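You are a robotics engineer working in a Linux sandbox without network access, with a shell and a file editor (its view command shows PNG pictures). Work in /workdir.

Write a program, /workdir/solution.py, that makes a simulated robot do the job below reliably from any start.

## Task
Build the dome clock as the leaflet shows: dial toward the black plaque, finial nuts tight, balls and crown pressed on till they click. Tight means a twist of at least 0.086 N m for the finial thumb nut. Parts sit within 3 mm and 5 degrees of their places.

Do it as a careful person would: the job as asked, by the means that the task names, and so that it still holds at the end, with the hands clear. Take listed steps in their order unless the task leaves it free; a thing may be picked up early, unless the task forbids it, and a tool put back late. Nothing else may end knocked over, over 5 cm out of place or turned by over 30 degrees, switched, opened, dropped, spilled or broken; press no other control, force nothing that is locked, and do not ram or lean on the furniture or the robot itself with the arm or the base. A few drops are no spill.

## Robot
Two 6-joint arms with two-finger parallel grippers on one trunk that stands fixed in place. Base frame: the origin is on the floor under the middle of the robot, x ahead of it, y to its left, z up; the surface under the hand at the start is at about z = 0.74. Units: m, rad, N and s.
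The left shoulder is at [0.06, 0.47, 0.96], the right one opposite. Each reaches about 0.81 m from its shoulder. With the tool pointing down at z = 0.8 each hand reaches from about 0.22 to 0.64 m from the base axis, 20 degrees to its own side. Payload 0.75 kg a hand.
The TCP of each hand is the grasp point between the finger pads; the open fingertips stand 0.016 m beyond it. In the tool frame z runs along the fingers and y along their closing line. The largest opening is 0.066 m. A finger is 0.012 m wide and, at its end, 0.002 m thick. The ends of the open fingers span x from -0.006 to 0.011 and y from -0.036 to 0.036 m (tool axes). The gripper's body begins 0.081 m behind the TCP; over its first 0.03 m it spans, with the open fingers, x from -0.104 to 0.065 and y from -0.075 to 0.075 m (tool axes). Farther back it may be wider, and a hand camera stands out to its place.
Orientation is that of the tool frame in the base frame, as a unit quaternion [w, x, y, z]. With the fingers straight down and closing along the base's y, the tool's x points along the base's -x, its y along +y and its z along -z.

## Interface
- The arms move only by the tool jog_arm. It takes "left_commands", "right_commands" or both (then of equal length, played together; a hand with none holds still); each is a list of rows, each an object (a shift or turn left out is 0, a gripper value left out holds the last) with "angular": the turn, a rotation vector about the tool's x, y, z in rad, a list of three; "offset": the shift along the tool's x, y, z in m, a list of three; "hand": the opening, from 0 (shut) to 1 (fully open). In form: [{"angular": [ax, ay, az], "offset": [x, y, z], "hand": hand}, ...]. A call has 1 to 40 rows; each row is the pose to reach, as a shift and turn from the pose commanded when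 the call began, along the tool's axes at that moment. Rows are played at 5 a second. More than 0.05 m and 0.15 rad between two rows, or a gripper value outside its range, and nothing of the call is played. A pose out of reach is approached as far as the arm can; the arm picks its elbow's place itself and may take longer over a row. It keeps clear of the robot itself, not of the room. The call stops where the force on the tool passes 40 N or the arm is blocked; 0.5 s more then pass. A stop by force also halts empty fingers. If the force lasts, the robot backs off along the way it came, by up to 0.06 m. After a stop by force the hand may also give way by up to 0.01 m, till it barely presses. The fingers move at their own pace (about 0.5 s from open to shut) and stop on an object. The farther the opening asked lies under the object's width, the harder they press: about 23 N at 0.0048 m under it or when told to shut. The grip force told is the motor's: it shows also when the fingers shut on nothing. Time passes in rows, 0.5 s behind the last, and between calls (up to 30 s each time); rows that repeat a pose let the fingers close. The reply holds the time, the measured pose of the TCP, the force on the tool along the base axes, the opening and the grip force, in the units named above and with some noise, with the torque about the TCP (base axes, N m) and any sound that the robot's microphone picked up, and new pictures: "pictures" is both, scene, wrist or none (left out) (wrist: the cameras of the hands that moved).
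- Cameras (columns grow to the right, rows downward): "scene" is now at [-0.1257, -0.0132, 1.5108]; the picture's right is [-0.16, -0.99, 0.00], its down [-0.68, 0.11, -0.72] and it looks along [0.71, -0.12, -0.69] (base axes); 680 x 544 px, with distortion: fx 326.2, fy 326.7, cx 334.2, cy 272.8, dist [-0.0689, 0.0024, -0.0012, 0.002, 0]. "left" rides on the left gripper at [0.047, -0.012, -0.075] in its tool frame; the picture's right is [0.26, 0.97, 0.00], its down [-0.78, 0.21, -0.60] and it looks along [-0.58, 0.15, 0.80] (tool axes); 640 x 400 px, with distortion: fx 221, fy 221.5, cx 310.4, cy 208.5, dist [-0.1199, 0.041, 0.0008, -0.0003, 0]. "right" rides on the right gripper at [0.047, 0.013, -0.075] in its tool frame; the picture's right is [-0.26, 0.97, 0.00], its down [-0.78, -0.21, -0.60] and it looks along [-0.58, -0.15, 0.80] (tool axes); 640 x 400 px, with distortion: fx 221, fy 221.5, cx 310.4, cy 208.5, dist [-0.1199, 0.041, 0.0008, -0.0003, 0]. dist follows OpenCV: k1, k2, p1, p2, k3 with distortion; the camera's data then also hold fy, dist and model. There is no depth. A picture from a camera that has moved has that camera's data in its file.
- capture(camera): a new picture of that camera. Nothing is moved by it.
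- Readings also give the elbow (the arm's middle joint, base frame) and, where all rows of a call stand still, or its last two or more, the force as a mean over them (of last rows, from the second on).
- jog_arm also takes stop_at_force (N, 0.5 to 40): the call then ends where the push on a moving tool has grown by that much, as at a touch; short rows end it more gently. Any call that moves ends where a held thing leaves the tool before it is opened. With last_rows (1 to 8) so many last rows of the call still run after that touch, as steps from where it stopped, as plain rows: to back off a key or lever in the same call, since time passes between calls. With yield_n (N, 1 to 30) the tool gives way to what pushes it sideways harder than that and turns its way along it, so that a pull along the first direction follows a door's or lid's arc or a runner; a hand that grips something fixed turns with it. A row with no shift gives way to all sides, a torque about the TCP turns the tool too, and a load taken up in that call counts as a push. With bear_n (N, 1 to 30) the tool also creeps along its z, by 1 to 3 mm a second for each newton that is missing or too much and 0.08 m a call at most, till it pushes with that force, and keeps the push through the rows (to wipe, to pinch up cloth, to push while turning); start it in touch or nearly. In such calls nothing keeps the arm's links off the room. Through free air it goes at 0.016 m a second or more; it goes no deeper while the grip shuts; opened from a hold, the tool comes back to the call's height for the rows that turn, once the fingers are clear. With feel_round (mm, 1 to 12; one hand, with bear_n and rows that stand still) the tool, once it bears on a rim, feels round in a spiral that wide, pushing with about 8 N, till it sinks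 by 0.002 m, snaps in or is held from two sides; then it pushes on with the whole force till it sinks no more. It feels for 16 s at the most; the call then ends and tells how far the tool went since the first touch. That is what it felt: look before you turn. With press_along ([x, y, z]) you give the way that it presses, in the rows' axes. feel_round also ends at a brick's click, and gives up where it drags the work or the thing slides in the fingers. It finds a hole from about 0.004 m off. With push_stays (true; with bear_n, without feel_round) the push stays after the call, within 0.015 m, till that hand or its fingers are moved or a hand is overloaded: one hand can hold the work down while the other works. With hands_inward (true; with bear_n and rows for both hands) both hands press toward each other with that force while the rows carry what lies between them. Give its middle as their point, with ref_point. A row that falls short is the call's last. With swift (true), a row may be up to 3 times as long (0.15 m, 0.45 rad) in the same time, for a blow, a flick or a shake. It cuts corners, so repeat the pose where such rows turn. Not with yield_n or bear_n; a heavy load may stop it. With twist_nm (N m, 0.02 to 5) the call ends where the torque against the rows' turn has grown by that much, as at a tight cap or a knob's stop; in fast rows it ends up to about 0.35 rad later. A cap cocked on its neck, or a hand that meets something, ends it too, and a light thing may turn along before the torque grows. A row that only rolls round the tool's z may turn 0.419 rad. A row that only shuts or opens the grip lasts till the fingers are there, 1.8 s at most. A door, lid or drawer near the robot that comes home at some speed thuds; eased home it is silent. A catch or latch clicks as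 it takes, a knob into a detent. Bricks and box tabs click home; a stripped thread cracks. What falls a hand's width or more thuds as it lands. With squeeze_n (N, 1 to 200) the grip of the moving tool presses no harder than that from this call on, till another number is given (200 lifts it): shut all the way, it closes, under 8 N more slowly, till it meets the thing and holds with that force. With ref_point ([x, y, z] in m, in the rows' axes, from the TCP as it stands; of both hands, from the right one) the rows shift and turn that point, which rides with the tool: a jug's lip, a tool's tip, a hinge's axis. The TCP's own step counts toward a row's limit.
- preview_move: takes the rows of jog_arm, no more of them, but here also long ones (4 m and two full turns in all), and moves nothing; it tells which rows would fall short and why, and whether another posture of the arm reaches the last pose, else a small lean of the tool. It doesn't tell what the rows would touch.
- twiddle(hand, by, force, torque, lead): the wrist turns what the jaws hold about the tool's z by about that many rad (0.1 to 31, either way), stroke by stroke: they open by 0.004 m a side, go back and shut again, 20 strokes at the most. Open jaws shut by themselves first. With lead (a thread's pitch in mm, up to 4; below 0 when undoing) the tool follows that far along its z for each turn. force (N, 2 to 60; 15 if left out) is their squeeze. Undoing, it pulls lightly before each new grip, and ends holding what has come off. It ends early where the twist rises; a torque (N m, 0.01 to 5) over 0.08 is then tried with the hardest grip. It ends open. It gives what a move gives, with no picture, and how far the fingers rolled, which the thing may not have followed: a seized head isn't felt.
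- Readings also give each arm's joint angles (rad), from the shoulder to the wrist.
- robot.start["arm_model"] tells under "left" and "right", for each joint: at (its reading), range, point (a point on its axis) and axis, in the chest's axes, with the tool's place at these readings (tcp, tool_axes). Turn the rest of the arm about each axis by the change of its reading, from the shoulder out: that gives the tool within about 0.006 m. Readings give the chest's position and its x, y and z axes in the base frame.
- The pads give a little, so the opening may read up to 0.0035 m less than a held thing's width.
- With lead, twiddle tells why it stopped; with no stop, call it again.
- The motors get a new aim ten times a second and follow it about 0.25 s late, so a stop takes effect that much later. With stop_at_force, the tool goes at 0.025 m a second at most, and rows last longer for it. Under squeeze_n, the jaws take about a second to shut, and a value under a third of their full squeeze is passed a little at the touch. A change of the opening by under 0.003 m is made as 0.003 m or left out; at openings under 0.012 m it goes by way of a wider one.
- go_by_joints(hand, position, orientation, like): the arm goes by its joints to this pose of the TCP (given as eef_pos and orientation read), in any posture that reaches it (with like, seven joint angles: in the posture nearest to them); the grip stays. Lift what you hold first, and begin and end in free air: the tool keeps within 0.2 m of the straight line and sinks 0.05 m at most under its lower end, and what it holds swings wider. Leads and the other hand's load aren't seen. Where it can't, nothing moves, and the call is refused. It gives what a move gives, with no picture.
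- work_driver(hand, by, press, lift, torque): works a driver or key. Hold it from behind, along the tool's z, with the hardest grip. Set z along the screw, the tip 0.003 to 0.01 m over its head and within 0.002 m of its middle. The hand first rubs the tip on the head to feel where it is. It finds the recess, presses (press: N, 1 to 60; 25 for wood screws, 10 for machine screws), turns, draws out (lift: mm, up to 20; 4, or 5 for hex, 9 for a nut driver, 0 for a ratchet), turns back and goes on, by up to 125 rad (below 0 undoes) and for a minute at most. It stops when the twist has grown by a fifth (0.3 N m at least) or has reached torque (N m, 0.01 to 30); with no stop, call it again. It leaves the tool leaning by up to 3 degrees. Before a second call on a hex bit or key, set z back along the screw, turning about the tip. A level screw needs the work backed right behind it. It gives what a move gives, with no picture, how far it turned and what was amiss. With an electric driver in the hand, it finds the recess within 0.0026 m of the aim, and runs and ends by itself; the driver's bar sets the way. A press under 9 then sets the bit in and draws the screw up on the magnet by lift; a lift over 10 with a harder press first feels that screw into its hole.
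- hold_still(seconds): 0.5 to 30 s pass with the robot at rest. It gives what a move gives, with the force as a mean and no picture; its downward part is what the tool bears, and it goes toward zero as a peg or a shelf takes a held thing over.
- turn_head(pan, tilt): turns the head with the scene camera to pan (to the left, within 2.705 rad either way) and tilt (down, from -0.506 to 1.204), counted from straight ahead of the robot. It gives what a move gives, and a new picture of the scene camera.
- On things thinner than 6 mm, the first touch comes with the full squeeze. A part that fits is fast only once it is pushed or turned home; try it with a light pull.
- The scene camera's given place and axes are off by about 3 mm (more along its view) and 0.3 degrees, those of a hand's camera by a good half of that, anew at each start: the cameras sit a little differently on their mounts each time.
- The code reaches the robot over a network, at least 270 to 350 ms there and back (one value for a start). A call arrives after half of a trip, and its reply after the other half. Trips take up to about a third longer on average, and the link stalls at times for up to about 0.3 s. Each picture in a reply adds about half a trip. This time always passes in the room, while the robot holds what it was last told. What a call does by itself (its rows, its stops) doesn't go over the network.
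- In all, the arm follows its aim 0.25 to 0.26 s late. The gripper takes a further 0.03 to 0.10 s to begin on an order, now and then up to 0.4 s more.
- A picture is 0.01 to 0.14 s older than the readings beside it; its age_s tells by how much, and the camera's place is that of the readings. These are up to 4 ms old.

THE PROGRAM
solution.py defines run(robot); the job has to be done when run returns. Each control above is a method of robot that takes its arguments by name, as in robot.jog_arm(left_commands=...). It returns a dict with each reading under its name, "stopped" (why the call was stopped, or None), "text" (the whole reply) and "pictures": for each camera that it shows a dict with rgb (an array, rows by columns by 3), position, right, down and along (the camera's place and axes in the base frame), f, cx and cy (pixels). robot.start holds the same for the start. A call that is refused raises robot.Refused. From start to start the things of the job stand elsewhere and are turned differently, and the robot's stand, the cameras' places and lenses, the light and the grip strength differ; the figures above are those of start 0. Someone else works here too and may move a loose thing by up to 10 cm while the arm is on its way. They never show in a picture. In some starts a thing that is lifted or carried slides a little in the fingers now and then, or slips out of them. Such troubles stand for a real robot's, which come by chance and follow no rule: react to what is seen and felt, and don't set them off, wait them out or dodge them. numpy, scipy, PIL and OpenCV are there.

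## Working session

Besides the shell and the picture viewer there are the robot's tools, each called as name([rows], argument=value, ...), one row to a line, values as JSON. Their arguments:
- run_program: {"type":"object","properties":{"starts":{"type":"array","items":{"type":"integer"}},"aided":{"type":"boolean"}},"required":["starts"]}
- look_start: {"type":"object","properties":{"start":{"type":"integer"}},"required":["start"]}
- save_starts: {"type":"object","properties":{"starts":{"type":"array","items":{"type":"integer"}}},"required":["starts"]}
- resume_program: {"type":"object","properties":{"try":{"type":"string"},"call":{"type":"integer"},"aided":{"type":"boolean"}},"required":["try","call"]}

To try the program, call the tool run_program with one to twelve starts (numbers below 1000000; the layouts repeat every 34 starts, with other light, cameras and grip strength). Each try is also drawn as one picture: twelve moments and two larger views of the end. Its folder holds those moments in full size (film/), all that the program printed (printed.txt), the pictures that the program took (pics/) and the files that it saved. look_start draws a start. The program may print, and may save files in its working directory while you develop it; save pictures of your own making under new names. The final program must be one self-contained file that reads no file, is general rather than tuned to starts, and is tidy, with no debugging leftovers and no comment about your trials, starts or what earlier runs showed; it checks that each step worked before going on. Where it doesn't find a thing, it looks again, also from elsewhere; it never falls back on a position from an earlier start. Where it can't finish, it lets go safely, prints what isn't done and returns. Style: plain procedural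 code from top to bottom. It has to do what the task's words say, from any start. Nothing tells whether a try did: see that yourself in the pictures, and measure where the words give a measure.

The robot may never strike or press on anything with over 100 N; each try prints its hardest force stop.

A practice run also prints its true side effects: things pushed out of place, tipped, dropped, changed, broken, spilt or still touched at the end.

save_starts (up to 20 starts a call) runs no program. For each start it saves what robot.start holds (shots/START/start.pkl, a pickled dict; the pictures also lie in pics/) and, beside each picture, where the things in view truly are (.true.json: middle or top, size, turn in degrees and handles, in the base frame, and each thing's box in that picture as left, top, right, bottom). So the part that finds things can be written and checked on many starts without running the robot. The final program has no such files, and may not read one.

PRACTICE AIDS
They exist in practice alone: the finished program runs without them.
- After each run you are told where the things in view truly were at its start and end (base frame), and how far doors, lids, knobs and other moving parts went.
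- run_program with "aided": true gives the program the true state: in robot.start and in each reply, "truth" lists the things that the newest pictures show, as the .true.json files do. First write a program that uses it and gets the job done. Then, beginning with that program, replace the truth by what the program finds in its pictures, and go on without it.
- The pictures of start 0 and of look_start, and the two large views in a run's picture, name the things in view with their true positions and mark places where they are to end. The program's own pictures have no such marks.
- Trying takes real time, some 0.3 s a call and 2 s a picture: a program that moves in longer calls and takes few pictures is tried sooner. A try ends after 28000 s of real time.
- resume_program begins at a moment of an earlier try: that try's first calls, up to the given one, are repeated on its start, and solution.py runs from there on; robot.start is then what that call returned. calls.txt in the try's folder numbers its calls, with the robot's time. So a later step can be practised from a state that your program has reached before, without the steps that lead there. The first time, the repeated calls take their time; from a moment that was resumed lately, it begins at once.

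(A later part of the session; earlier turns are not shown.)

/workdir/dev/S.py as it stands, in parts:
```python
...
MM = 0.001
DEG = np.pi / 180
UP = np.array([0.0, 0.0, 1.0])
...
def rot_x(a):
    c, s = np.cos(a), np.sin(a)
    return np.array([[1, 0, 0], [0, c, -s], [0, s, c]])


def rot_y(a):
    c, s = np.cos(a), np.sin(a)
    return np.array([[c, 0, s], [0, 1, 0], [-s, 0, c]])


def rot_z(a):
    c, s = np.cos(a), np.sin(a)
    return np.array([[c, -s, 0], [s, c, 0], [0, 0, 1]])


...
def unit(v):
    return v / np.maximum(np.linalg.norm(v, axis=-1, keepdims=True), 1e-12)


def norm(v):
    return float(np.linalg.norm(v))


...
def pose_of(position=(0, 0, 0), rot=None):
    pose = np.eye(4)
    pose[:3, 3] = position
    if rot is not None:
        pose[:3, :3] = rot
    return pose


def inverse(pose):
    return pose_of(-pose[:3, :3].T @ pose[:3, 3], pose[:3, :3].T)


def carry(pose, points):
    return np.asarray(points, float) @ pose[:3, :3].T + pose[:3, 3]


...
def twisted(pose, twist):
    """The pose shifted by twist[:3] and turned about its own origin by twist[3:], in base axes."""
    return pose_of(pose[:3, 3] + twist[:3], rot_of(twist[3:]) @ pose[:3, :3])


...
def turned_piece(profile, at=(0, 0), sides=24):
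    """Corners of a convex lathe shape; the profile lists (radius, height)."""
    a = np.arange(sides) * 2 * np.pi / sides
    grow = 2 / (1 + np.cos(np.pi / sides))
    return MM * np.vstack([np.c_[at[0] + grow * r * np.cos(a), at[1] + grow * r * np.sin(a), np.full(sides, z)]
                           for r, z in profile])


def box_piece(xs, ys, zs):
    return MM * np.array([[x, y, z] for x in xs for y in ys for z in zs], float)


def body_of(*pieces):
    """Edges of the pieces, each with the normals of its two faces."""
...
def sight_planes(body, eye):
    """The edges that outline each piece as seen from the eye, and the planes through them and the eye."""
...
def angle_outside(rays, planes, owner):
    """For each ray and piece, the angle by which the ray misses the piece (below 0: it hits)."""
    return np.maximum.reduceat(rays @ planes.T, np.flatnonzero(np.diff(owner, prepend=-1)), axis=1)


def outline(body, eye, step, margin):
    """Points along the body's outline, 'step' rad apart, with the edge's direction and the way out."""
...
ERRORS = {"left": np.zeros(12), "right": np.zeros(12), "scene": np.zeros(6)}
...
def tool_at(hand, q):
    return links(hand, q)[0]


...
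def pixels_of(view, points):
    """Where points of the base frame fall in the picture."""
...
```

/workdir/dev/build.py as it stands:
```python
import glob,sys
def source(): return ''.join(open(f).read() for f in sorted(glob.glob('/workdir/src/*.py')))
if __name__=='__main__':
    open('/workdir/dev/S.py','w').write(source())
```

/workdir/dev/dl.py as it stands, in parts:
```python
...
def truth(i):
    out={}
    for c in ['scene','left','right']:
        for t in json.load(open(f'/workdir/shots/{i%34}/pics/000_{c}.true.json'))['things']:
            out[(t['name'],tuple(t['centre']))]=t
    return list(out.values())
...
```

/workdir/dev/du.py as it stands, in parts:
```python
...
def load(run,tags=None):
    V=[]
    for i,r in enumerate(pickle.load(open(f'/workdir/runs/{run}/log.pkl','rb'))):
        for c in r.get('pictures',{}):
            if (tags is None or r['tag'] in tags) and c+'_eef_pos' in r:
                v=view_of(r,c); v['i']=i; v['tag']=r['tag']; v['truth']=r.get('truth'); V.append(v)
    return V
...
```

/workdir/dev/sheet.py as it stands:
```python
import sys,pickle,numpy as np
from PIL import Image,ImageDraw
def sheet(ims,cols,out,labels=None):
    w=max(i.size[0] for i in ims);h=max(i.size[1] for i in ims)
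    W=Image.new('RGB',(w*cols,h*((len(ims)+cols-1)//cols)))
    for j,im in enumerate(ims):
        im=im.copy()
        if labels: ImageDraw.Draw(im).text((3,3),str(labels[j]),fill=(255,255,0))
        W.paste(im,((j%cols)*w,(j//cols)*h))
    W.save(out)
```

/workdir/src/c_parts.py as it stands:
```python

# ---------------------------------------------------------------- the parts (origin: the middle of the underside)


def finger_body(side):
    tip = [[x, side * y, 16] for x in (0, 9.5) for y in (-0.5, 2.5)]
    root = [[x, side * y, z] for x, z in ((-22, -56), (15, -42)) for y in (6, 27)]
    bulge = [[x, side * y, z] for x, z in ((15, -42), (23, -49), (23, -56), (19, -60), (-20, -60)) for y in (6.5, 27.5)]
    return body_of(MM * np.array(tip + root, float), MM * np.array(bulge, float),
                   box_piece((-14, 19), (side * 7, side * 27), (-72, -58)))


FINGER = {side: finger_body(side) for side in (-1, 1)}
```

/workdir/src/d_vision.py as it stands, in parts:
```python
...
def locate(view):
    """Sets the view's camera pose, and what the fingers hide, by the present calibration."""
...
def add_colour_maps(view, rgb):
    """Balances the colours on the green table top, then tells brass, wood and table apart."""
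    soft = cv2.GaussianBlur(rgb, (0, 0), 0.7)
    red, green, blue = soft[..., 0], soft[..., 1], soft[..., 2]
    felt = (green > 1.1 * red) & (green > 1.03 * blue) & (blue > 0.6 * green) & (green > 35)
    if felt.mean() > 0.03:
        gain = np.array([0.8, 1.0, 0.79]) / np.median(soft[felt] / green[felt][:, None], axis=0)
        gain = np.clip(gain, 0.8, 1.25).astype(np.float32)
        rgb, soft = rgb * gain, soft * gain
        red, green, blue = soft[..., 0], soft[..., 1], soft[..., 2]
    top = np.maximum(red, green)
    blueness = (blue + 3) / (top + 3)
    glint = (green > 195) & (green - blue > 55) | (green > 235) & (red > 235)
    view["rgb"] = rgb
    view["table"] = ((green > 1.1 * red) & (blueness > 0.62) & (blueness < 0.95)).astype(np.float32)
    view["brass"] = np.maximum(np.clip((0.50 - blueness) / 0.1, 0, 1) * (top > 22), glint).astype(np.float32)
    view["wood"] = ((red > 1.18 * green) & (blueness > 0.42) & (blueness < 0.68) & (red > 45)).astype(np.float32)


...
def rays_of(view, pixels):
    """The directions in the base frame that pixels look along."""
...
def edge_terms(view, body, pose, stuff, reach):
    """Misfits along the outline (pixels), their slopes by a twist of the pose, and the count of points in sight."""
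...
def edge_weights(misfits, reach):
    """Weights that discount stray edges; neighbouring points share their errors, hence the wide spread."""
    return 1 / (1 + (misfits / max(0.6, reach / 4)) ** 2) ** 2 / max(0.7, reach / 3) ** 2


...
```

```bash
cd /workdir; cat >> dev/du.py <<'E'
def cal12():
    ERRORS['left'][:]=np.array([5,1,-4,-26,-14,24.5, -1.8,-.8,1.6, .5,-4.3,0])/1000
    ERRORS['right'][:]=np.array([3,-3,-1,1,-31,60, -.8,1.2,-3.1, -1.7,-2.3,0])/1000
def rectified(view,centre,half,size=400,up=None,gain=1):
    """A virtual pinhole view looking straight at 'centre', +-half m across, vertical up."""
    eye=view['pose'][:3,3]; z=unit(np.array(centre)-eye); up=UP if up is None else np.array(up,float)
    x=unit(np.cross(z,up)); y=np.cross(z,x)
    g=(np.arange(size)+.5)/size*2-1
    P=np.array(centre)+half*(g[None,:,None]*x+g[:,None,None]*y)
    px=pixels_of(view,P).astype(np.float32)
    im=cv2.remap(view['rgb'],px[...,0],px[...,1],cv2.INTER_CUBIC)
    def proj(X):
        d=np.asarray(X)-eye; d=d/(d@z)[...,None]*norm(np.array(centre)-eye)
        return np.stack([d@x,d@y],-1)/half*size/2+size/2-.5
    return Image.fromarray(np.clip(im*gain,0,255).astype(np.uint8)),proj
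def show(view,centre,half,items=(),size=400,up=None,gain=1,step=3):
    im,proj=rectified(view,centre,half,size,up,gain); d=ImageDraw.Draw(im)
    for b,p,*st in items:
        eye=carry(inverse(p),view['pose'][:3,3]); dist=norm(np.array(centre)-view['pose'][:3,3])
        X,_,_=outline(b,eye,step*2*half/size/dist,0.2/221)
        for u in proj(carry(p,X)): d.point(tuple(np.round(u)),fill=(255,0,255))
    return im
E
cat > tmp/v1.py <<'E'
import sys; sys.path.insert(0,'/workdir/dev')
from du import *
cal12()
V={v['i']:v for v in load('004_start12')}
ims=[show(V[i],[.392,.031,.79],.095,size=480,gain=1.2) for i in (2,3,5,6,7,4)]
sheet(ims,3,'tmp/a.png')
ims=[show(V[i],[.521,.209,.772],.042,size=400,gain=1.2) for i in (10,11,12,13)]
ims+=[show(V[i],[.44,.33,.775],.065,size=400,gain=1.2) for i in (20,21,22,23)]
sheet(ims,4,'tmp/b.png')
E
python3 tmp/v1.py
```

```text
(no output)
```

View /workdir/tmp/a.png

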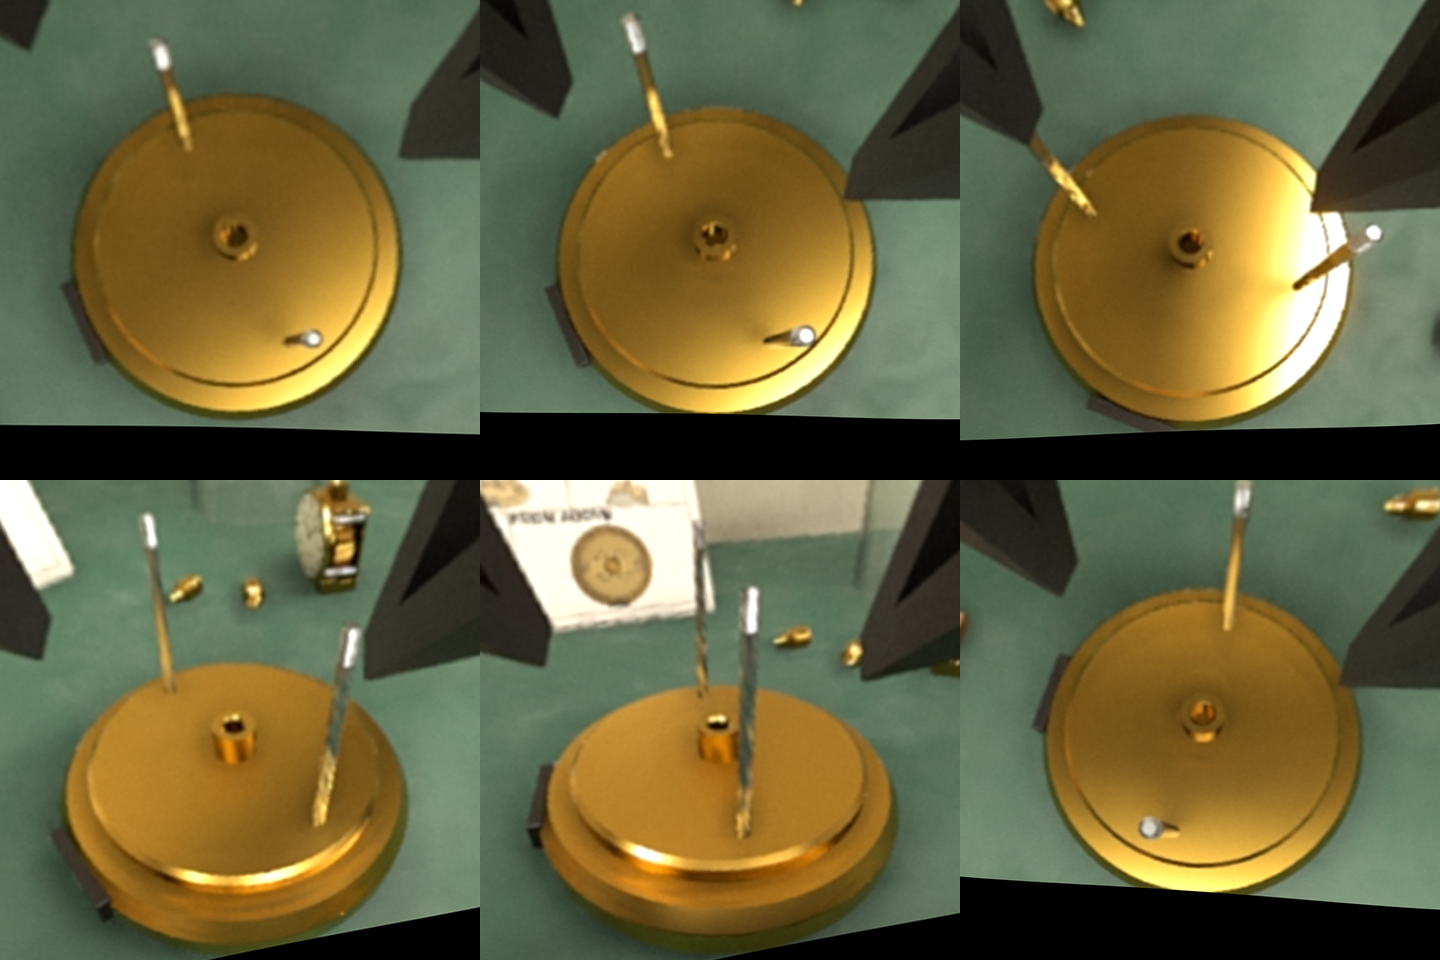

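View /workdir/tmp/b.png

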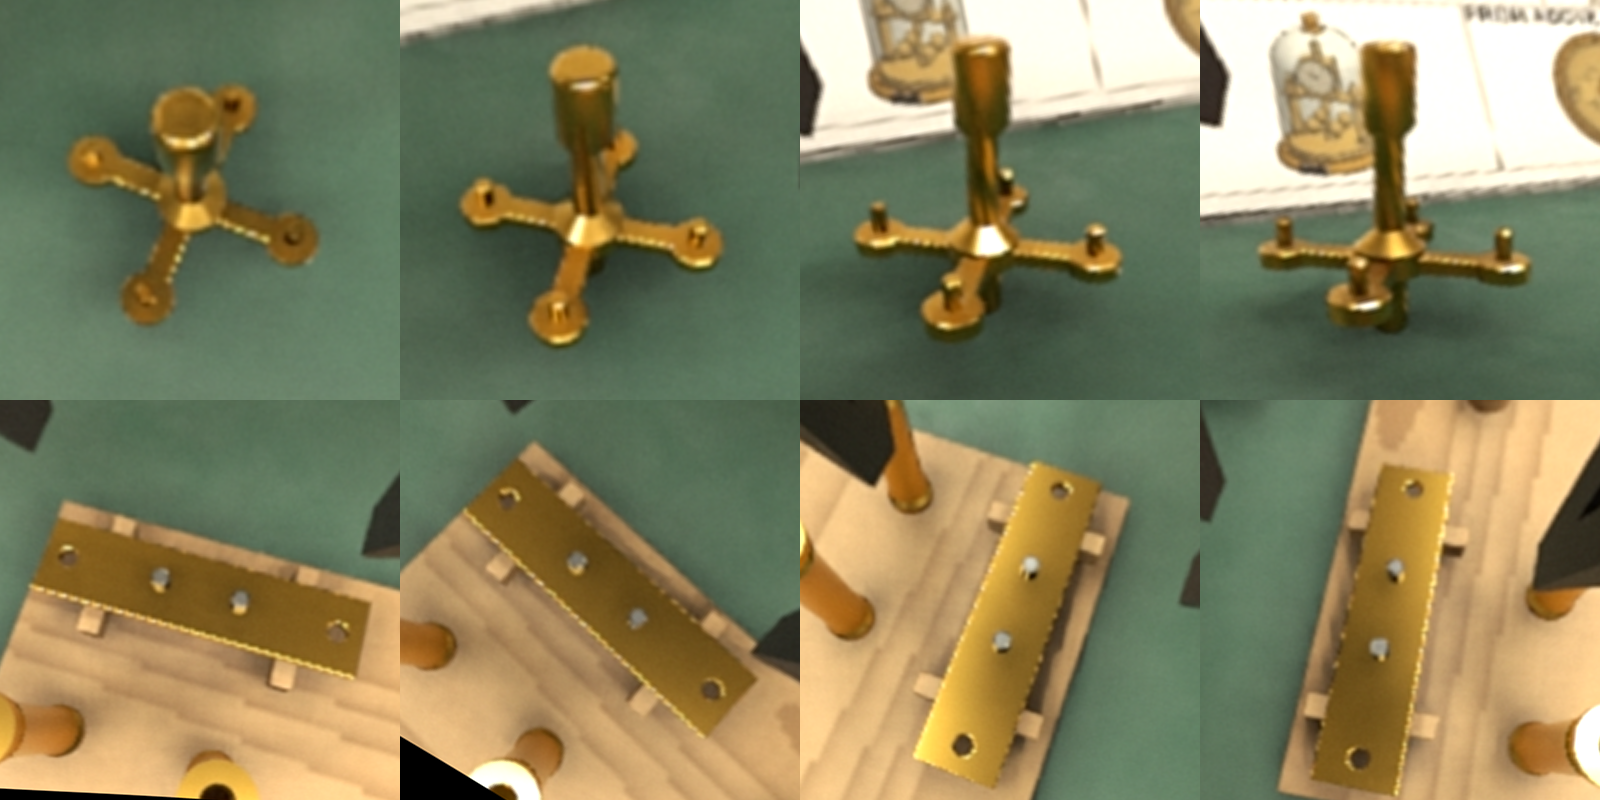

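```bash
cd /workdir; cat > tmp/v1.py <<'E'
import sys; sys.path.insert(0,'/workdir/dev')
from du import *
cal12()
V={v['i']:v for v in load('004_start12')}
W={v['i']:v for v in load('006_start12')}
ims=[show(V[i],[.237,-.023,.748],.022,size=320,gain=1.3) for i in (32,33,34)]
ims+=[show(W[i],[.493,-.102,.748],.02,size=320,gain=1.3) for i in (24,25)]
ims+=[show(W[i],[.537,-.074,.748],.02,size=320,gain=1.3) for i in (26,27)]
ims+=[show(W[i],[.31,-.24,.75],.04,size=320,gain=1.1) for i in (20,)]
ims+=[show(V[i],[.346,.463,.749],.016,size=320,gain=1.3) for i in (16,17)]
ims+=[show(V[i],[.383,.345,.783],.06,size=320,gain=1.1) for i in (27,28)]
ims+=[show(V[i],[.376,.288,.75],.14,size=320,gain=1.1) for i in (26,)]
ims+=[show(V[i],[.392,.031,.77],.015,size=320,gain=1.3) for i in (3,5)]
sheet(ims,5,'tmp/a.png')
ims=[show(W[i],[.478,-.171,.776],.055,size=380,gain=1.3) for i in (30,31,32,34,35,37,38)]
ims+=[show(W[41],[.633,-.269,.87],.14,size=380,gain=1.3)]
sheet(ims,4,'tmp/b.png')
E
python3 tmp/v1.py
```

```text
(no output)
```

View /workdir/tmp/a.png

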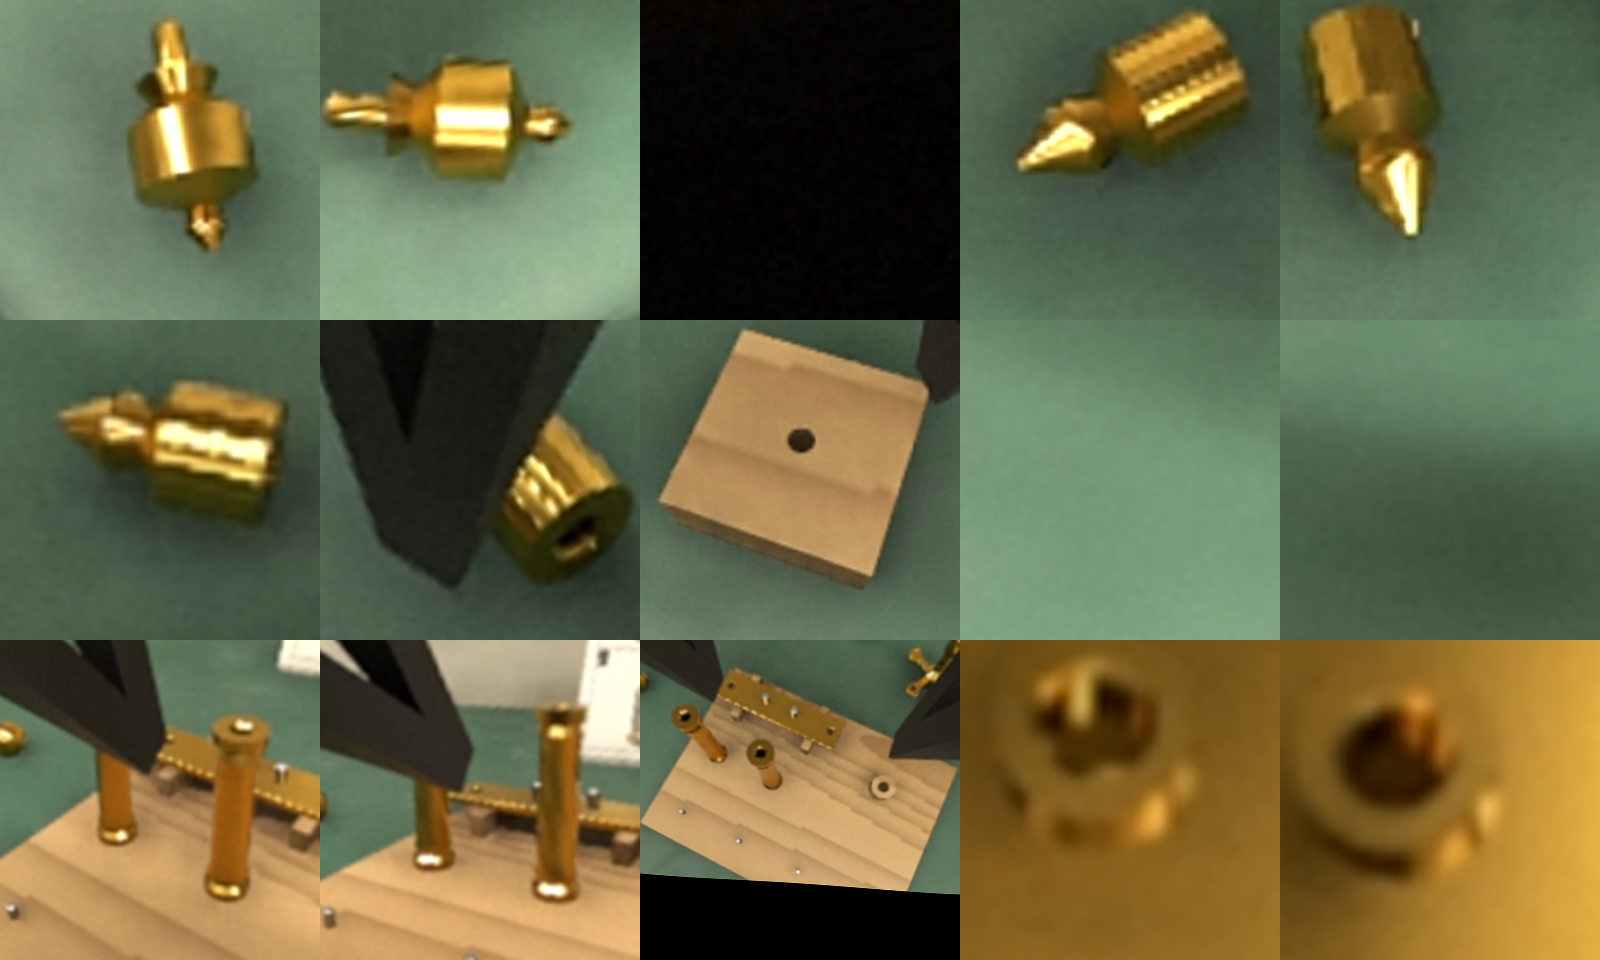

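View /workdir/tmp/b.png

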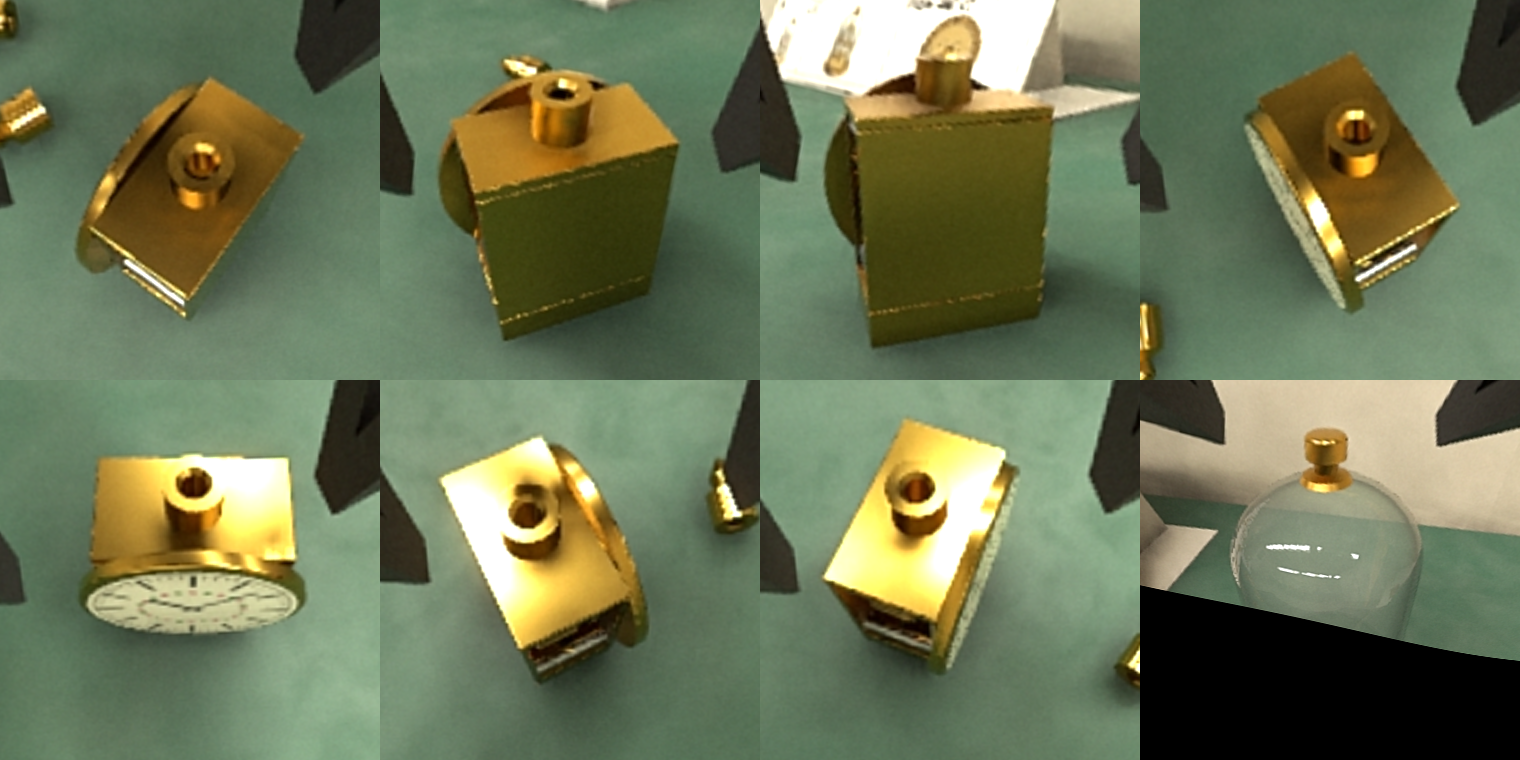

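```bash
cd /workdir; cat > dev/models.py <<'E'
import sys; sys.path.insert(0,'/workdir/dev')
from du import *
def turn_cloud(c,a): return c@rot_z(a).T
P0={
'base':dict(R=77,h1=14,Rb=77,R2=63,h2=22,sr=7,sh=34,rod=46,rr=2,rt=113,px=20,py=79,pz0=2,pz1=14),
'pendulum':dict(fr=3.3,hr=7,hz0=16,hz1=19.5,hz2=23,sr=3.1,kr=5.5,kz=45,aw=2.5,az0=16.5,az1=19,pr=5.5,arm=25.5,pz0=16.5,pz1=19.5,pinr=1.8,pinz=25),
'ball':dict(r=10.5,c=8.5),
'pillar':dict(r=6,fr=8,fh=3),
'platform':dict(L=58,w=14,t=3,pin=13,pr=2,pz=13,hole=46,hr=3),
'nut':dict(r=8,h=13,nr=2.8,nz=16,br=4.6,bz=19.5,bz2=20.5,tr=.5,top=28),
'crown':dict(pr=2,pz=9,cr=5.5,cz=9.5,nr=3.5,nz=12,r=8.5,z0=14.5,z1=25,fr=1.8,fz=27.5,br=2.7,bz=31,top=34),
'movement':dict(w=25,y0=-13,y1=13,h=62,dr=31,dz=35,dy0=-19,dy1=-15,sr=7,sy=0,top=72),
'knob':dict(r=11,z0=207,top=222,nr=6,cr=13,cz0=193,cz1=197),
'board':dict(L=115,W=85,t=8),
'block':dict(L=25,t=19,hr=3),
}
def make(name,p):
    g=type('G',(),p)
    if name=='base':
        return {'disc':body_of(turned_piece([(g.Rb,0),(g.R,g.h1)],sides=64),turned_piece([(g.R2,g.h1),(g.R2,g.h2)],sides=64)),
                'upper':body_of(turned_piece([(g.R2,g.h1),(g.R2,g.h2)],sides=64)),
                'socket':body_of(turned_piece([(g.sr,g.h2),(g.sr,g.sh)])),
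                'tips':body_of(*[turned_piece([(g.rr,g.rt-14),(g.rr,g.rt)],at=(s*g.rod,0),sides=12) for s in (-1,1)]),
                'plaque':body_of(box_piece((-g.px,g.px),(-g.py,-74),(g.pz0,g.pz1)))}
    if name=='pendulum':
        ps=[turned_piece([(g.fr,0),(g.fr,g.hz0)],sides=12),turned_piece([(g.hr,g.hz0),(g.hr,g.hz1),(g.sr,g.hz2)],sides=16),turned_piece([(g.sr,g.hz2),(g.sr,g.kz)],sides=12),turned_piece([(g.kr,g.kz),(g.kr,64)],sides=16)]
        for k in range(4):
            a=(k+.5)*np.pi/2
            ps+=[turn_cloud(c,a) for c in (box_piece((0,g.arm),(-g.aw,g.aw),(g.az0,g.az1)),turned_piece([(g.pr,g.pz0),(g.pr,g.pz1)],at=(g.arm,0),sides=16),turned_piece([(g.pinr,g.pz1),(g.pinr,g.pinz)],at=(g.arm,0),sides=8))]
        return {'all':body_of(*ps)}
    if name=='ball':
        a0=np.arcsin(-g.c/g.r); return {'all':body_of(turned_piece([(g.r*np.cos(a),g.c+g.r*np.sin(a)) for a in np.linspace(a0,1.45,12)]))}
    if name=='pillar':
        return {'all':body_of(turned_piece([(g.r,0),(g.r,70)]),turned_piece([(g.fr,0),(g.fr,g.fh)]),turned_piece([(g.fr,70-g.fh),(g.fr,70)]))}
    if name=='platform':
        return {'plate':body_of(box_piece((-g.L,g.L),(-g.w,g.w),(0,g.t))),
                'pins':body_of(*[turned_piece([(g.pr,g.t),(g.pr,g.pz)],at=(s*g.pin,0),sides=12) for s in (-1,1)]),
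                'holes':body_of(*[turned_piece([(g.hr,g.t-.05),(g.hr,g.t)],at=(s*g.hole,0),sides=16) for s in (-1,1)])}
    if name=='nut':
        return {'all':body_of(turned_piece([(g.r,0),(g.r,g.h),(g.nr,g.nz)]),turned_piece([(g.nr,g.nz),(g.br,g.bz),(g.br,g.bz2),(g.tr,g.top)],sides=16))}
    if name=='crown':
        return {'all':body_of(turned_piece([(g.pr,0),(g.pr,g.pz)],sides=12),turned_piece([(g.cr,g.pz),(g.cr,g.cz),(g.nr,g.nz)],sides=16),turned_piece([(g.nr,g.nz),(g.r,g.z0),(g.r,g.z1),(g.fr,g.fz)]),turned_piece([(g.fr,g.fz),(g.br,g.bz),(.4,g.top)],sides=12))}
    if name=='movement':
        dial=turned_piece([(g.dr,-g.dy0),(g.dr,-g.dy1)],sides=48)@rot_x(np.pi/2).T+[0,0,g.dz*MM]
        return {'all':body_of(box_piece((-g.w,g.w),(g.y0,g.y1),(0,g.h)),dial,turned_piece([(g.sr,g.h),(g.sr,g.top)],at=(0,g.sy))),
                'socket':body_of(turned_piece([(g.sr,g.h),(g.sr,g.top)],at=(0,g.sy)))}
    if name=='knob':
        return {'all':body_of(turned_piece([(g.r,g.z0),(g.r,g.top-2),(g.r-2,g.top)]),turned_piece([(g.nr,g.cz1),(g.nr,g.z0)]),turned_piece([(g.cr,g.cz0),(g.cr,g.cz0+1.5),(g.nr,g.cz1+1)]))}
    if name=='board': return {'all':body_of(box_piece((-g.L,g.L),(-g.W,g.W),(0,g.t)))}
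    if name=='block': return {'all':body_of(box_piece((-g.L,g.L),(-g.L,g.L),(0,g.t))),'hole':body_of(turned_piece([(g.hr,g.t-.05),(g.hr,g.t)],sides=16))}
def standing(x,y,z,yaw): return pose_of([x,y,z],rot_z(yaw*DEG))
def lying(x,y,z,head,length):
    R=rot_z(head*DEG)@rot_y(np.pi/2); return pose_of(np.array([x,y,z])-R[:,2]*length/2,R)
E
cat > tmp/v1.py <<'E'
import sys; sys.path.insert(0,'/workdir/dev')
from models import *
cal12()
V={v['i']:v for v in load('004_start12')}
W={v['i']:v for v in load('006_start12')}
M={n:make(n,p) for n,p in P0.items()}
def it(n,pose): return [(b,pose) for b in M[n].values()]
ims=[show(V[i],[.392,.031,.79],.095,it('base',standing(.392,.031,.74,172)),size=400,gain=1.2) for i in (3,7)]
ims+=[show(V[i],[.521,.209,.772],.042,it('pendulum',standing(.521,.209,.74,101)),size=400,gain=1.2) for i in (10,13)]
ims+=[show(V[21],[.44,.33,.775],.065,it('platform',standing(.44,.33,.76,-98)),size=400,gain=1.2)]
ims+=[show(V[28],[.383,.345,.783],.06,it('pillar',standing(.38,.317,.748,-98)),size=400,gain=1.2)]
ims+=[show(V[33],[.237,-.023,.748],.025,it('crown',lying(.237,-.023,.7485,57-90,.034)),size=400,gain=1.2)]
ims+=[show(W[24],[.493,-.102,.748],.025,it('nut',lying(.493,-.102,.748,136-90,.028)),size=400,gain=1.2)]
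ims+=[show(W[26],[.537,-.074,.748],.025,it('nut',lying(.537,-.074,.748,97-90,.028)),size=400,gain=1.2)]
ims+=[show(W[i],[.478,-.171,.776],.055,it('movement',standing(.478,-.171,.74,145)),size=400,gain=1.3) for i in (31,35)]
ims+=[show(W[41],[.633,-.269,.94],.04,it('knob',standing(.633,-.269,.74,0)),size=400,gain=1.3)]
sheet(ims,4,'tmp/b.png')
E
python3 tmp/v1.py
```

```text
(no output)
```

View /workdir/tmp/b.png

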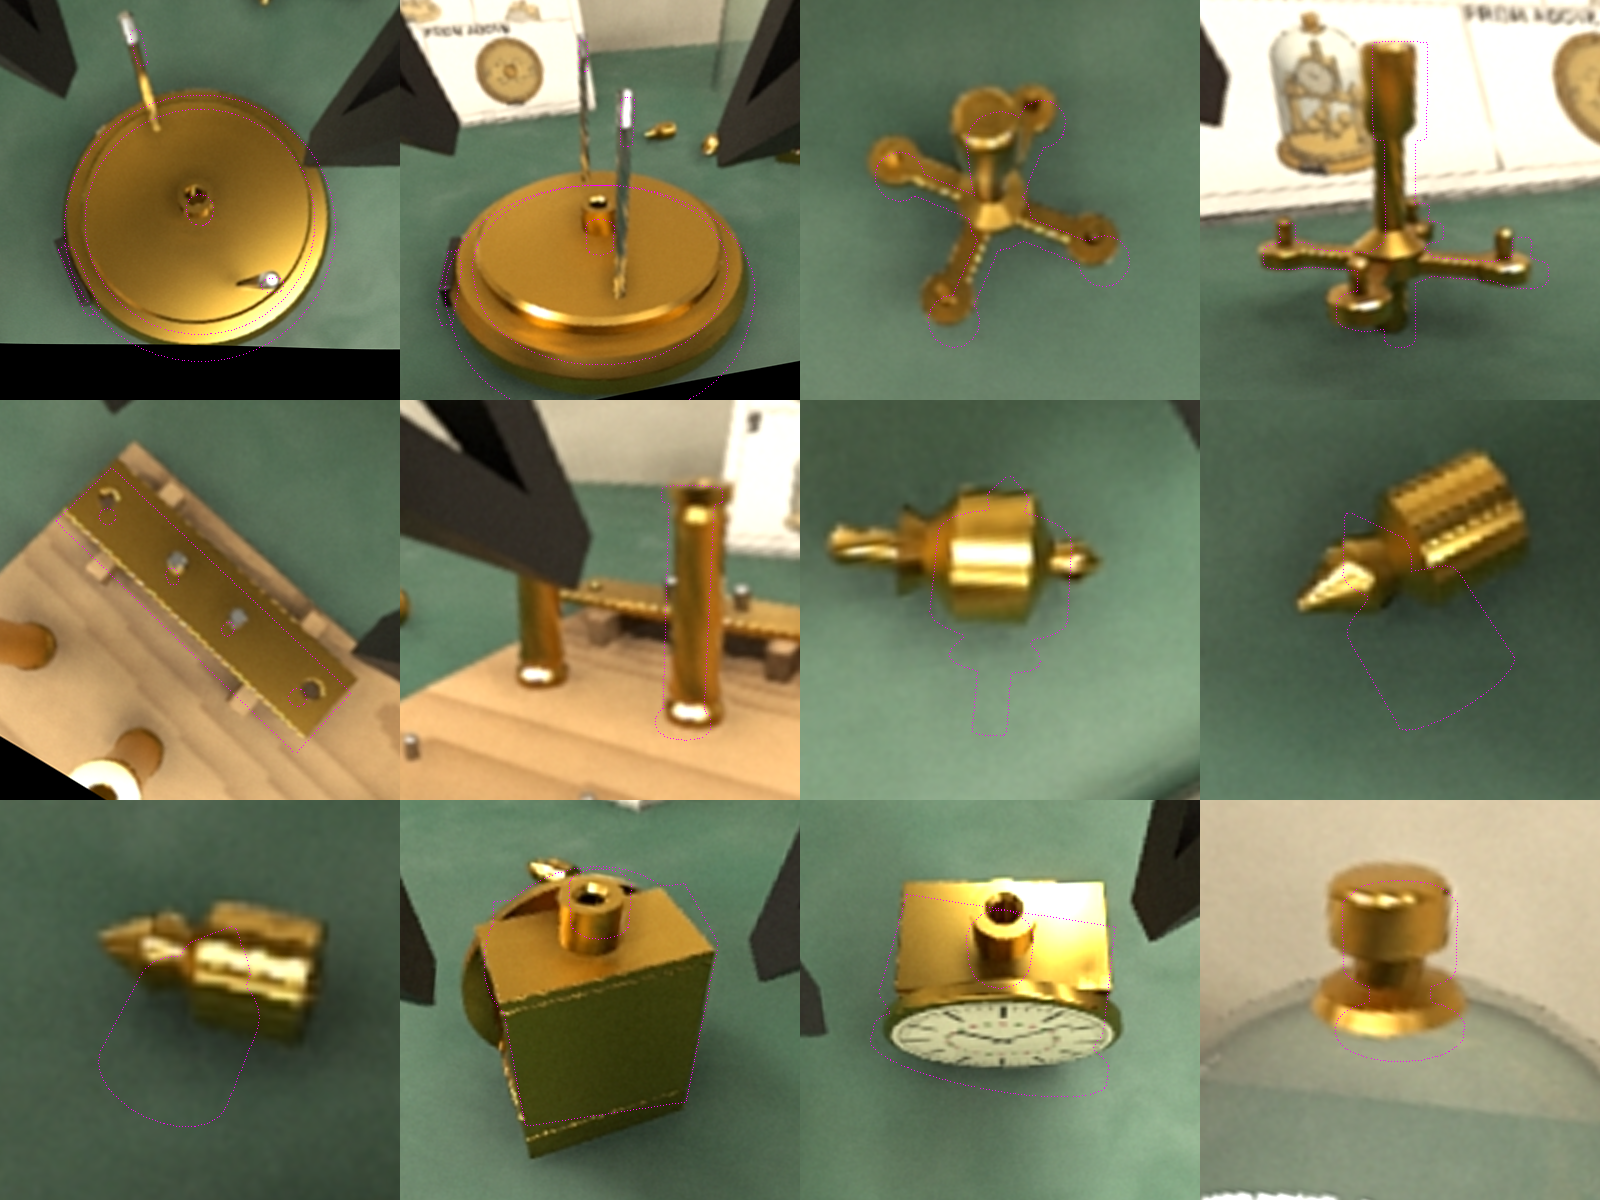

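```bash
cd /workdir; python3 - <<'E'
import re
s=open('src/c_parts.py').read()
s=s.replace("((15, -42), (23, -49), (23, -56), (19, -60), (-20, -60))","((16, -38), (28, -47), (28, -57), (22, -62), (-20, -62))")
open('src/c_parts.py','w').write(s)
s=open('src/d_vision.py').read()
s=s.replace("glint = (green > 195) & (green - blue > 55) | (green > 235) & (red > 235)","glint = (green > 195) & (green - blue > 70)")
open('src/d_vision.py','w').write(s)
E
cat > dev/modelfit.py <<'E'
import sys; sys.path.insert(0,'/workdir/dev')
from models import *
import copy,time
STUFF={'base':{'disc':'brass','upper':None,'socket':'any','tips':'pale','plaque':None},'pendulum':{'all':'brass'},'ball':{'all':'brass'},'pillar':{'all':'brass'},
 'platform':{'plate':'brass','pins':'pale','holes':'any'},'nut':{'all':'brass'},'crown':{'all':'brass'},'movement':{'all':'brass','socket':None},'knob':{'all':'brass'},'board':{'all':'wood'},'block':{'all':'wood','hole':'dark'}}
def ipose(I,x):
    if I.get('len'): return lying(x[0],x[1],x[3],x[2]/DEG,I['len'])
    return standing(x[0],x[1],x[3],x[2]/DEG)
def campose(v,E):
    h=v['camera']; t=tool_at(h,v['joints']+E[:6])@v['inv']
    return t@twisted(MOUNT[h],E[6:])
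def resid(cam,rays,body,pose):
    T=inverse(pose)@cam
    _,pl,ow=sight_planes(body,T[:3,3])
    return angle_outside(rays@T[:3,:3].T,pl,ow).min(1)*221
def solve(V,INST,P,reaches,fixed=(),verbose=True,dimprior=1.5,maxd=.3):
    for v in V: v['inv']=inverse(tool_at(v['camera'],v['joints']))@v['read']
    idx={}; n=24; sig=list(np.tile([.008]*3+[.05]*3+[.002]*3+[.0035]*3,2))
    for k,I in enumerate(INST): idx[k]=n; n+=4; sig+=I['sig']
    names=sorted({I['name'] for I in INST}); keys={m:[k for k in P[m] if (m,k) not in fixed and m not in fixed] for m in names}
    for m in names: idx[m]=n; n+=len(keys[m]); sig+=[dimprior]*len(keys[m])
    sig=np.array(sig); Pin=copy.deepcopy(P)
    for reach in reaches:
        M={m:make(m,P[m]) for m in names}
        dM={m:[make(m,{**P[m],k:P[m][k]+.05}) for k in keys[m]] for m in names}
        rows=[]; stats={}
        for v in V:
            locate(v); h=v['camera']; E=ERRORS[h]; cam=v['pose']; cams=[campose(v,E+1e-5*e) for e in np.eye(12)]
            for k,I in enumerate(INST):
                if not I['ok'](v): continue
                m=I['name']; pose=ipose(I,I['x'])
                for f,st in STUFF[m].items():
                    b=M[m][f]; c=carry(inverse(cam),carry(pose,b['middle']))
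                    if st is None or norm(c)>maxd*(1.4 if b['radius']>.05 else 1 if b['radius']>.025 else .7) or c[2]<.45*norm(c): continue
                    off,_,cnt,px=edge_terms(v,b,pose,st,reach)
                    if len(off)<8: continue
                    r=carry(pose_of(rot=cam[:3,:3].T),rays_of(v,px)); r0=resid(cam,r,b,pose)
                    cols=list(range(12*(h=='right'),12*(h=='right')+12))+list(range(idx[k],idx[k]+4))+list(range(idx[m],idx[m]+len(keys[m])))
                    J=[(resid(c2,r,b,pose)-r0)/1e-5 for c2 in cams]+[(resid(cam,r,b,ipose(I,I['x']+1e-5*e))-r0)/1e-5 for e in np.eye(4)]+[(resid(cam,r,d[f],pose)-r0)/.05 for d in dM[m]]
                    rows.append((cols,np.array(J).T,r0,(m,f),min(1,60/len(r0))))
        x=np.r_[ERRORS['left'],ERRORS['right'],np.concatenate([I['x']-I['x0'] for I in INST]),[P[m][k]-Pin[m][k] for m in names for k in keys[m]]]
        d=np.zeros(n)
        for it in range(4):
            H=np.diag(1/sig**2); g=-x/sig**2
            for cols,J,r0,_,w0 in rows:
                w=edge_weights(r0+J@d[cols],reach*(2 if it==0 else 1))*w0; H[np.ix_(cols,cols)]+=(J.T*w)@J; g[cols]-=(J.T*w)@r0
            d=np.linalg.solve(H,g)
        ERRORS['left']+=d[:12]; ERRORS['right']+=d[12:24]
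        for k,I in enumerate(INST): I['x']=I['x']+d[idx[k]:idx[k]+4]
        for m in names:
            for j,k in enumerate(keys[m]): P[m][k]+=d[idx[m]+j]
        for cols,J,r0,key,_ in rows: stats.setdefault(key,[]).append(r0+J@d[cols])
        if verbose: print(reach,{f'{a}.{b}':round(float(np.median(np.abs(np.concatenate(r)))),2) for (a,b),r in stats.items()},flush=True)
    C=np.sqrt(np.diag(np.linalg.inv(H)))
    for v in V: locate(v)
    for h in HANDS: print(h,np.round(ERRORS[h]*1000,1).tolist())
    for m in names: print(m,' '.join(f"{k}={P[m][k]:.2f}({C[idx[m]+j]:.2f})" for j,k in enumerate(keys[m])))
    for I in INST: print(I['name'],np.round((I['x']-I['x0'])*[1e3,1e3,57.3,1e3],1),end='; ')
    print()
def inst(name,x,y,z,yaw,length=None,ok=lambda v:True,sig=(.0004,.0004,.008,1e-5)):
    x0=np.array([x,y,yaw*DEG,z]); return dict(name=name,x=x0.copy(),x0=x0,len=length,ok=ok,sig=list(sig))
E
cat > tmp/f1.py <<'E'
import sys; sys.path.insert(0,'/workdir/dev')
from modelfit import *
cal12()
V=[]
for run in ('004_start12','005_start12','006_start12'):
    L=pickle.load(open(f'/workdir/runs/{run}/log.pkl','rb')); T0=truth(12); seen=set()
    for r in L:
        for t in r.get('truth') or []:
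            if not any(t['name']==u['name'] and norm(np.array(t['centre'])-u['centre'])<.002 for u in T0) and (t['name'],tuple(t['centre'])) not in seen: seen.add((t['name'],tuple(t['centre']))); print(run,r['tag'],t['name'],t['centre'],t['yaw'])
    vs=load(run); print(run,len(vs),sum(v['truth'] is not None for v in vs))
E
python3 tmp/f1.py
```

```text
004_start12  leaflet [0.725, 0.166, 0.873] -89.0
004_start12 ball pendulum ball [0.321, 0.545, 0.749] 132.0
004_start12 ball pendulum ball [0.321, 0.546, 0.749] 132.0
004_start12 32 32
005_start12  leaflet [0.725, 0.166, 0.873] -89.0
005_start12 72 72
006_start12 nut clock movement [0.467, -0.175, 0.776] 155.0
006_start12 press leaflet [0.725, 0.166, 0.873] -89.0
006_start12 30 30
```

```bash
cd /workdir; cat > tmp/f1.py <<'E'
import sys; sys.path.insert(0,'/workdir/dev')
from modelfit import *
cal12()
V=[]
for run in ('004_start12','005_start12','006_start12'):
    for v in load(run):
        v['run']=run[:3]
        if v['rgb'].mean()>25 and not (run[:3]=='006' and v['tag']=='press') and not (run[:3]=='004' and v['i']>33): V.append(v)
INST=[inst('base',.392,.032,.74,172),inst('pendulum',.521,.209,.74,101),inst('pillar',.387,.372,.748,0),inst('pillar',.38,.317,.748,0),inst('platform',.44,.33,.76,-98,sig=(.0004,.0004,.008,.0003)),
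 inst('movement',.478,-.171,.74,145,ok=lambda v:v['run']=='005',sig=(.003,.003,.008,1e-5)),inst('movement',.467,-.175,.74,155,ok=lambda v:v['run']=='006' and v['i']>25,sig=(.003,.003,.008,1e-5)),
 inst('knob',.633,-.269,.74,0),inst('ball',.43,.474,.74,0),inst('ball',.258,.04,.74,0),inst('ball',.346,.463,.74,0,ok=lambda v:v['run']!='004'),inst('ball',.566,.276,.74,0),
 inst('nut',.537,-.074,.748,97,.028,sig=(.0006,.0006,.1,.0002)),inst('nut',.493,-.102,.748,136,.028,sig=(.0006,.0006,.1,.0002)),inst('crown',.237,-.023,.7484,57+180,.034,sig=(.0006,.0006,.1,.0002)),inst('board',.376,.288,.74,-98),inst('block',.31,-.24,.74,-90)]
P=copy.deepcopy(P0); P['base'].update(h1=20,h2=27,sh=39,Rb=74); P['knob'].update(z0=209,cz0=199,cz1=202)
t=time.time()
solve(V,INST,P,(10,8,6),fixed=['pendulum','ball','pillar','nut','crown','knob','platform',('base','rt'),('board','L'),('board','W'),('block','L')],dimprior=3)
pickle.dump((INST,P,ERRORS),open('tmp/fit.pkl','wb')); print(time.time()-t)
M={n:make(n,p) for n,p in P.items()}
def pic(k,run,i,half,dz=0):
    v=[v for v in V if v['run']==run and v['i']==i][0]; I=INST[k]; pose=ipose(I,I['x']); bs=list(M[I['name']].values())
    return show(v,carry(pose,bs[0]['middle'])+[0,0,dz],half,[(b,pose) for b in bs],size=400,gain=1.2,step=2)
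sheet([pic(0,'004',3,.095,.03),pic(0,'004',7,.095,.03),pic(1,'004',10,.04),pic(1,'004',13,.04),pic(4,'004',21,.065),pic(3,'004',28,.05),pic(14,'004',33,.025),pic(13,'006',24,.025),pic(12,'006',26,.025),pic(6,'006',31,.055),pic(6,'006',35,.055),pic(7,'006',41,.03)],4,'tmp/b.png')
E
python3 tmp/f1.py
```

```text
10 {'base.disc': 0.61, 'base.tips': 1.04, 'base.socket': 1.05, 'pendulum.all': 1.01, 'platform.plate': 0.66, 'board.all': 0.23, 'ball.all': 1.11, 'pillar.all': 0.69, 'platform.pins': 2.91, 'platform.holes': 3.15, 'crown.all': 4.94, 'block.all': 1.04, 'movement.all': 0.79, 'block.hole': 4.11, 'nut.all': 2.66, 'knob.all': 2.24}
8 {'base.disc': 0.52, 'base.tips': 0.55, 'base.socket': 0.73, 'pendulum.all': 0.79, 'platform.plate': 0.59, 'board.all': 0.25, 'ball.all': 0.83, 'pillar.all': 0.79, 'platform.pins': 1.14, 'platform.holes': 1.28, 'crown.all': 3.09, 'block.all': 0.45, 'movement.all': 0.63, 'block.hole': 0.77, 'nut.all': 1.0, 'knob.all': 3.54}
6 {'base.disc': 0.47, 'base.tips': 0.61, 'base.socket': 0.59, 'pendulum.all': 0.77, 'platform.plate': 0.57, 'board.all': 0.25, 'ball.all': 0.77, 'pillar.all': 0.77, 'platform.pins': 1.15, 'platform.holes': 1.14, 'crown.all': 1.7, 'block.all': 0.39, 'movement.all': 0.54, 'block.hole': 0.4, 'nut.all': 0.66, 'knob.all': 3.87}
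left [12.1, -1.9, 6.5, -25.9, -18.8, 25.6, -1.6, -0.1, 0.2, -0.4, -3.6, 0.3]
right [11.2, -8.3, 11.1, 0.3, -36.6, 61.0, 0.1, 0.2, -1.3, 3.0, -7.3, 0.3]
ball 
base R=75.85(0.12) h1=15.34(0.32) Rb=74.47(0.13) R2=63.22(0.80) h2=26.18(0.49) sr=7.15(0.17) sh=34.24(0.65) rod=48.63(0.12) rr=1.38(0.08) px=20.00(3.00) py=79.00(3.00) pz0=2.00(3.00) pz1=14.00(3.00)
block t=18.30(0.30) hr=3.16(0.18)
board t=7.68(0.21)
crown 
knob 
movement w=23.75(0.14) y0=-13.52(0.86) y1=13.81(0.79) h=59.99(0.31) dr=31.56(0.29) dz=33.15(0.47) dy0=-18.28(0.84) dy1=-18.26(0.82) sr=7.07(0.74) sy=0.84(1.31) top=69.84(0.76)
nut 
pendulum 
pillar 
platform 
base [-0.1 -1.7 -0.3  0. ]; pendulum [-0.2  0.2 -0.1 -0. ]; pillar [1.3 0.4 0.  0. ]; pillar [ 0.7  0.1  0.  -0. ]; platform [ 1.1 -0.2  0.1 -0.6]; movement [ 1.9  0.2  0.2 -0. ]; movement [ 1.6  0.7  0.4 -0. ]; knob [-0.1  0.   0.  -0. ]; ball [ 0.1 -0.2  0.  -0. ]; ball [ 0.2 -0.4 -0.  -0. ]; ball [0. 0. 0. 0.]; ball [ 0.3 -0.1 -0.  -0. ]; nut [0.6 2.5 3.5 0.1]; nut [ 1.1  2.4  4.7 -0.1]; crown [ 0.6 -0.7  6.4  0. ]; board [0.6 0.3 0.1 0. ]; block [2.3 0.4 0.3 0. ]; Traceback (most recent call last):
  File "/workdir/tmp/f1.py", line 16, in <module>
    pickle.dump((INST,P,ERRORS),open('tmp/fit.pkl','wb')); print(time.time()-t)
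    ~~~~~~~~~~~^^^^^^^^^^^^^^^^^^^^^^^^^^^^^^^^^^^^^^^^^^
_pickle.PicklingError: Can't pickle <function <lambda> at 0x7fd29932cae0>: attribute lookup <lambda> on modelfit failed
```

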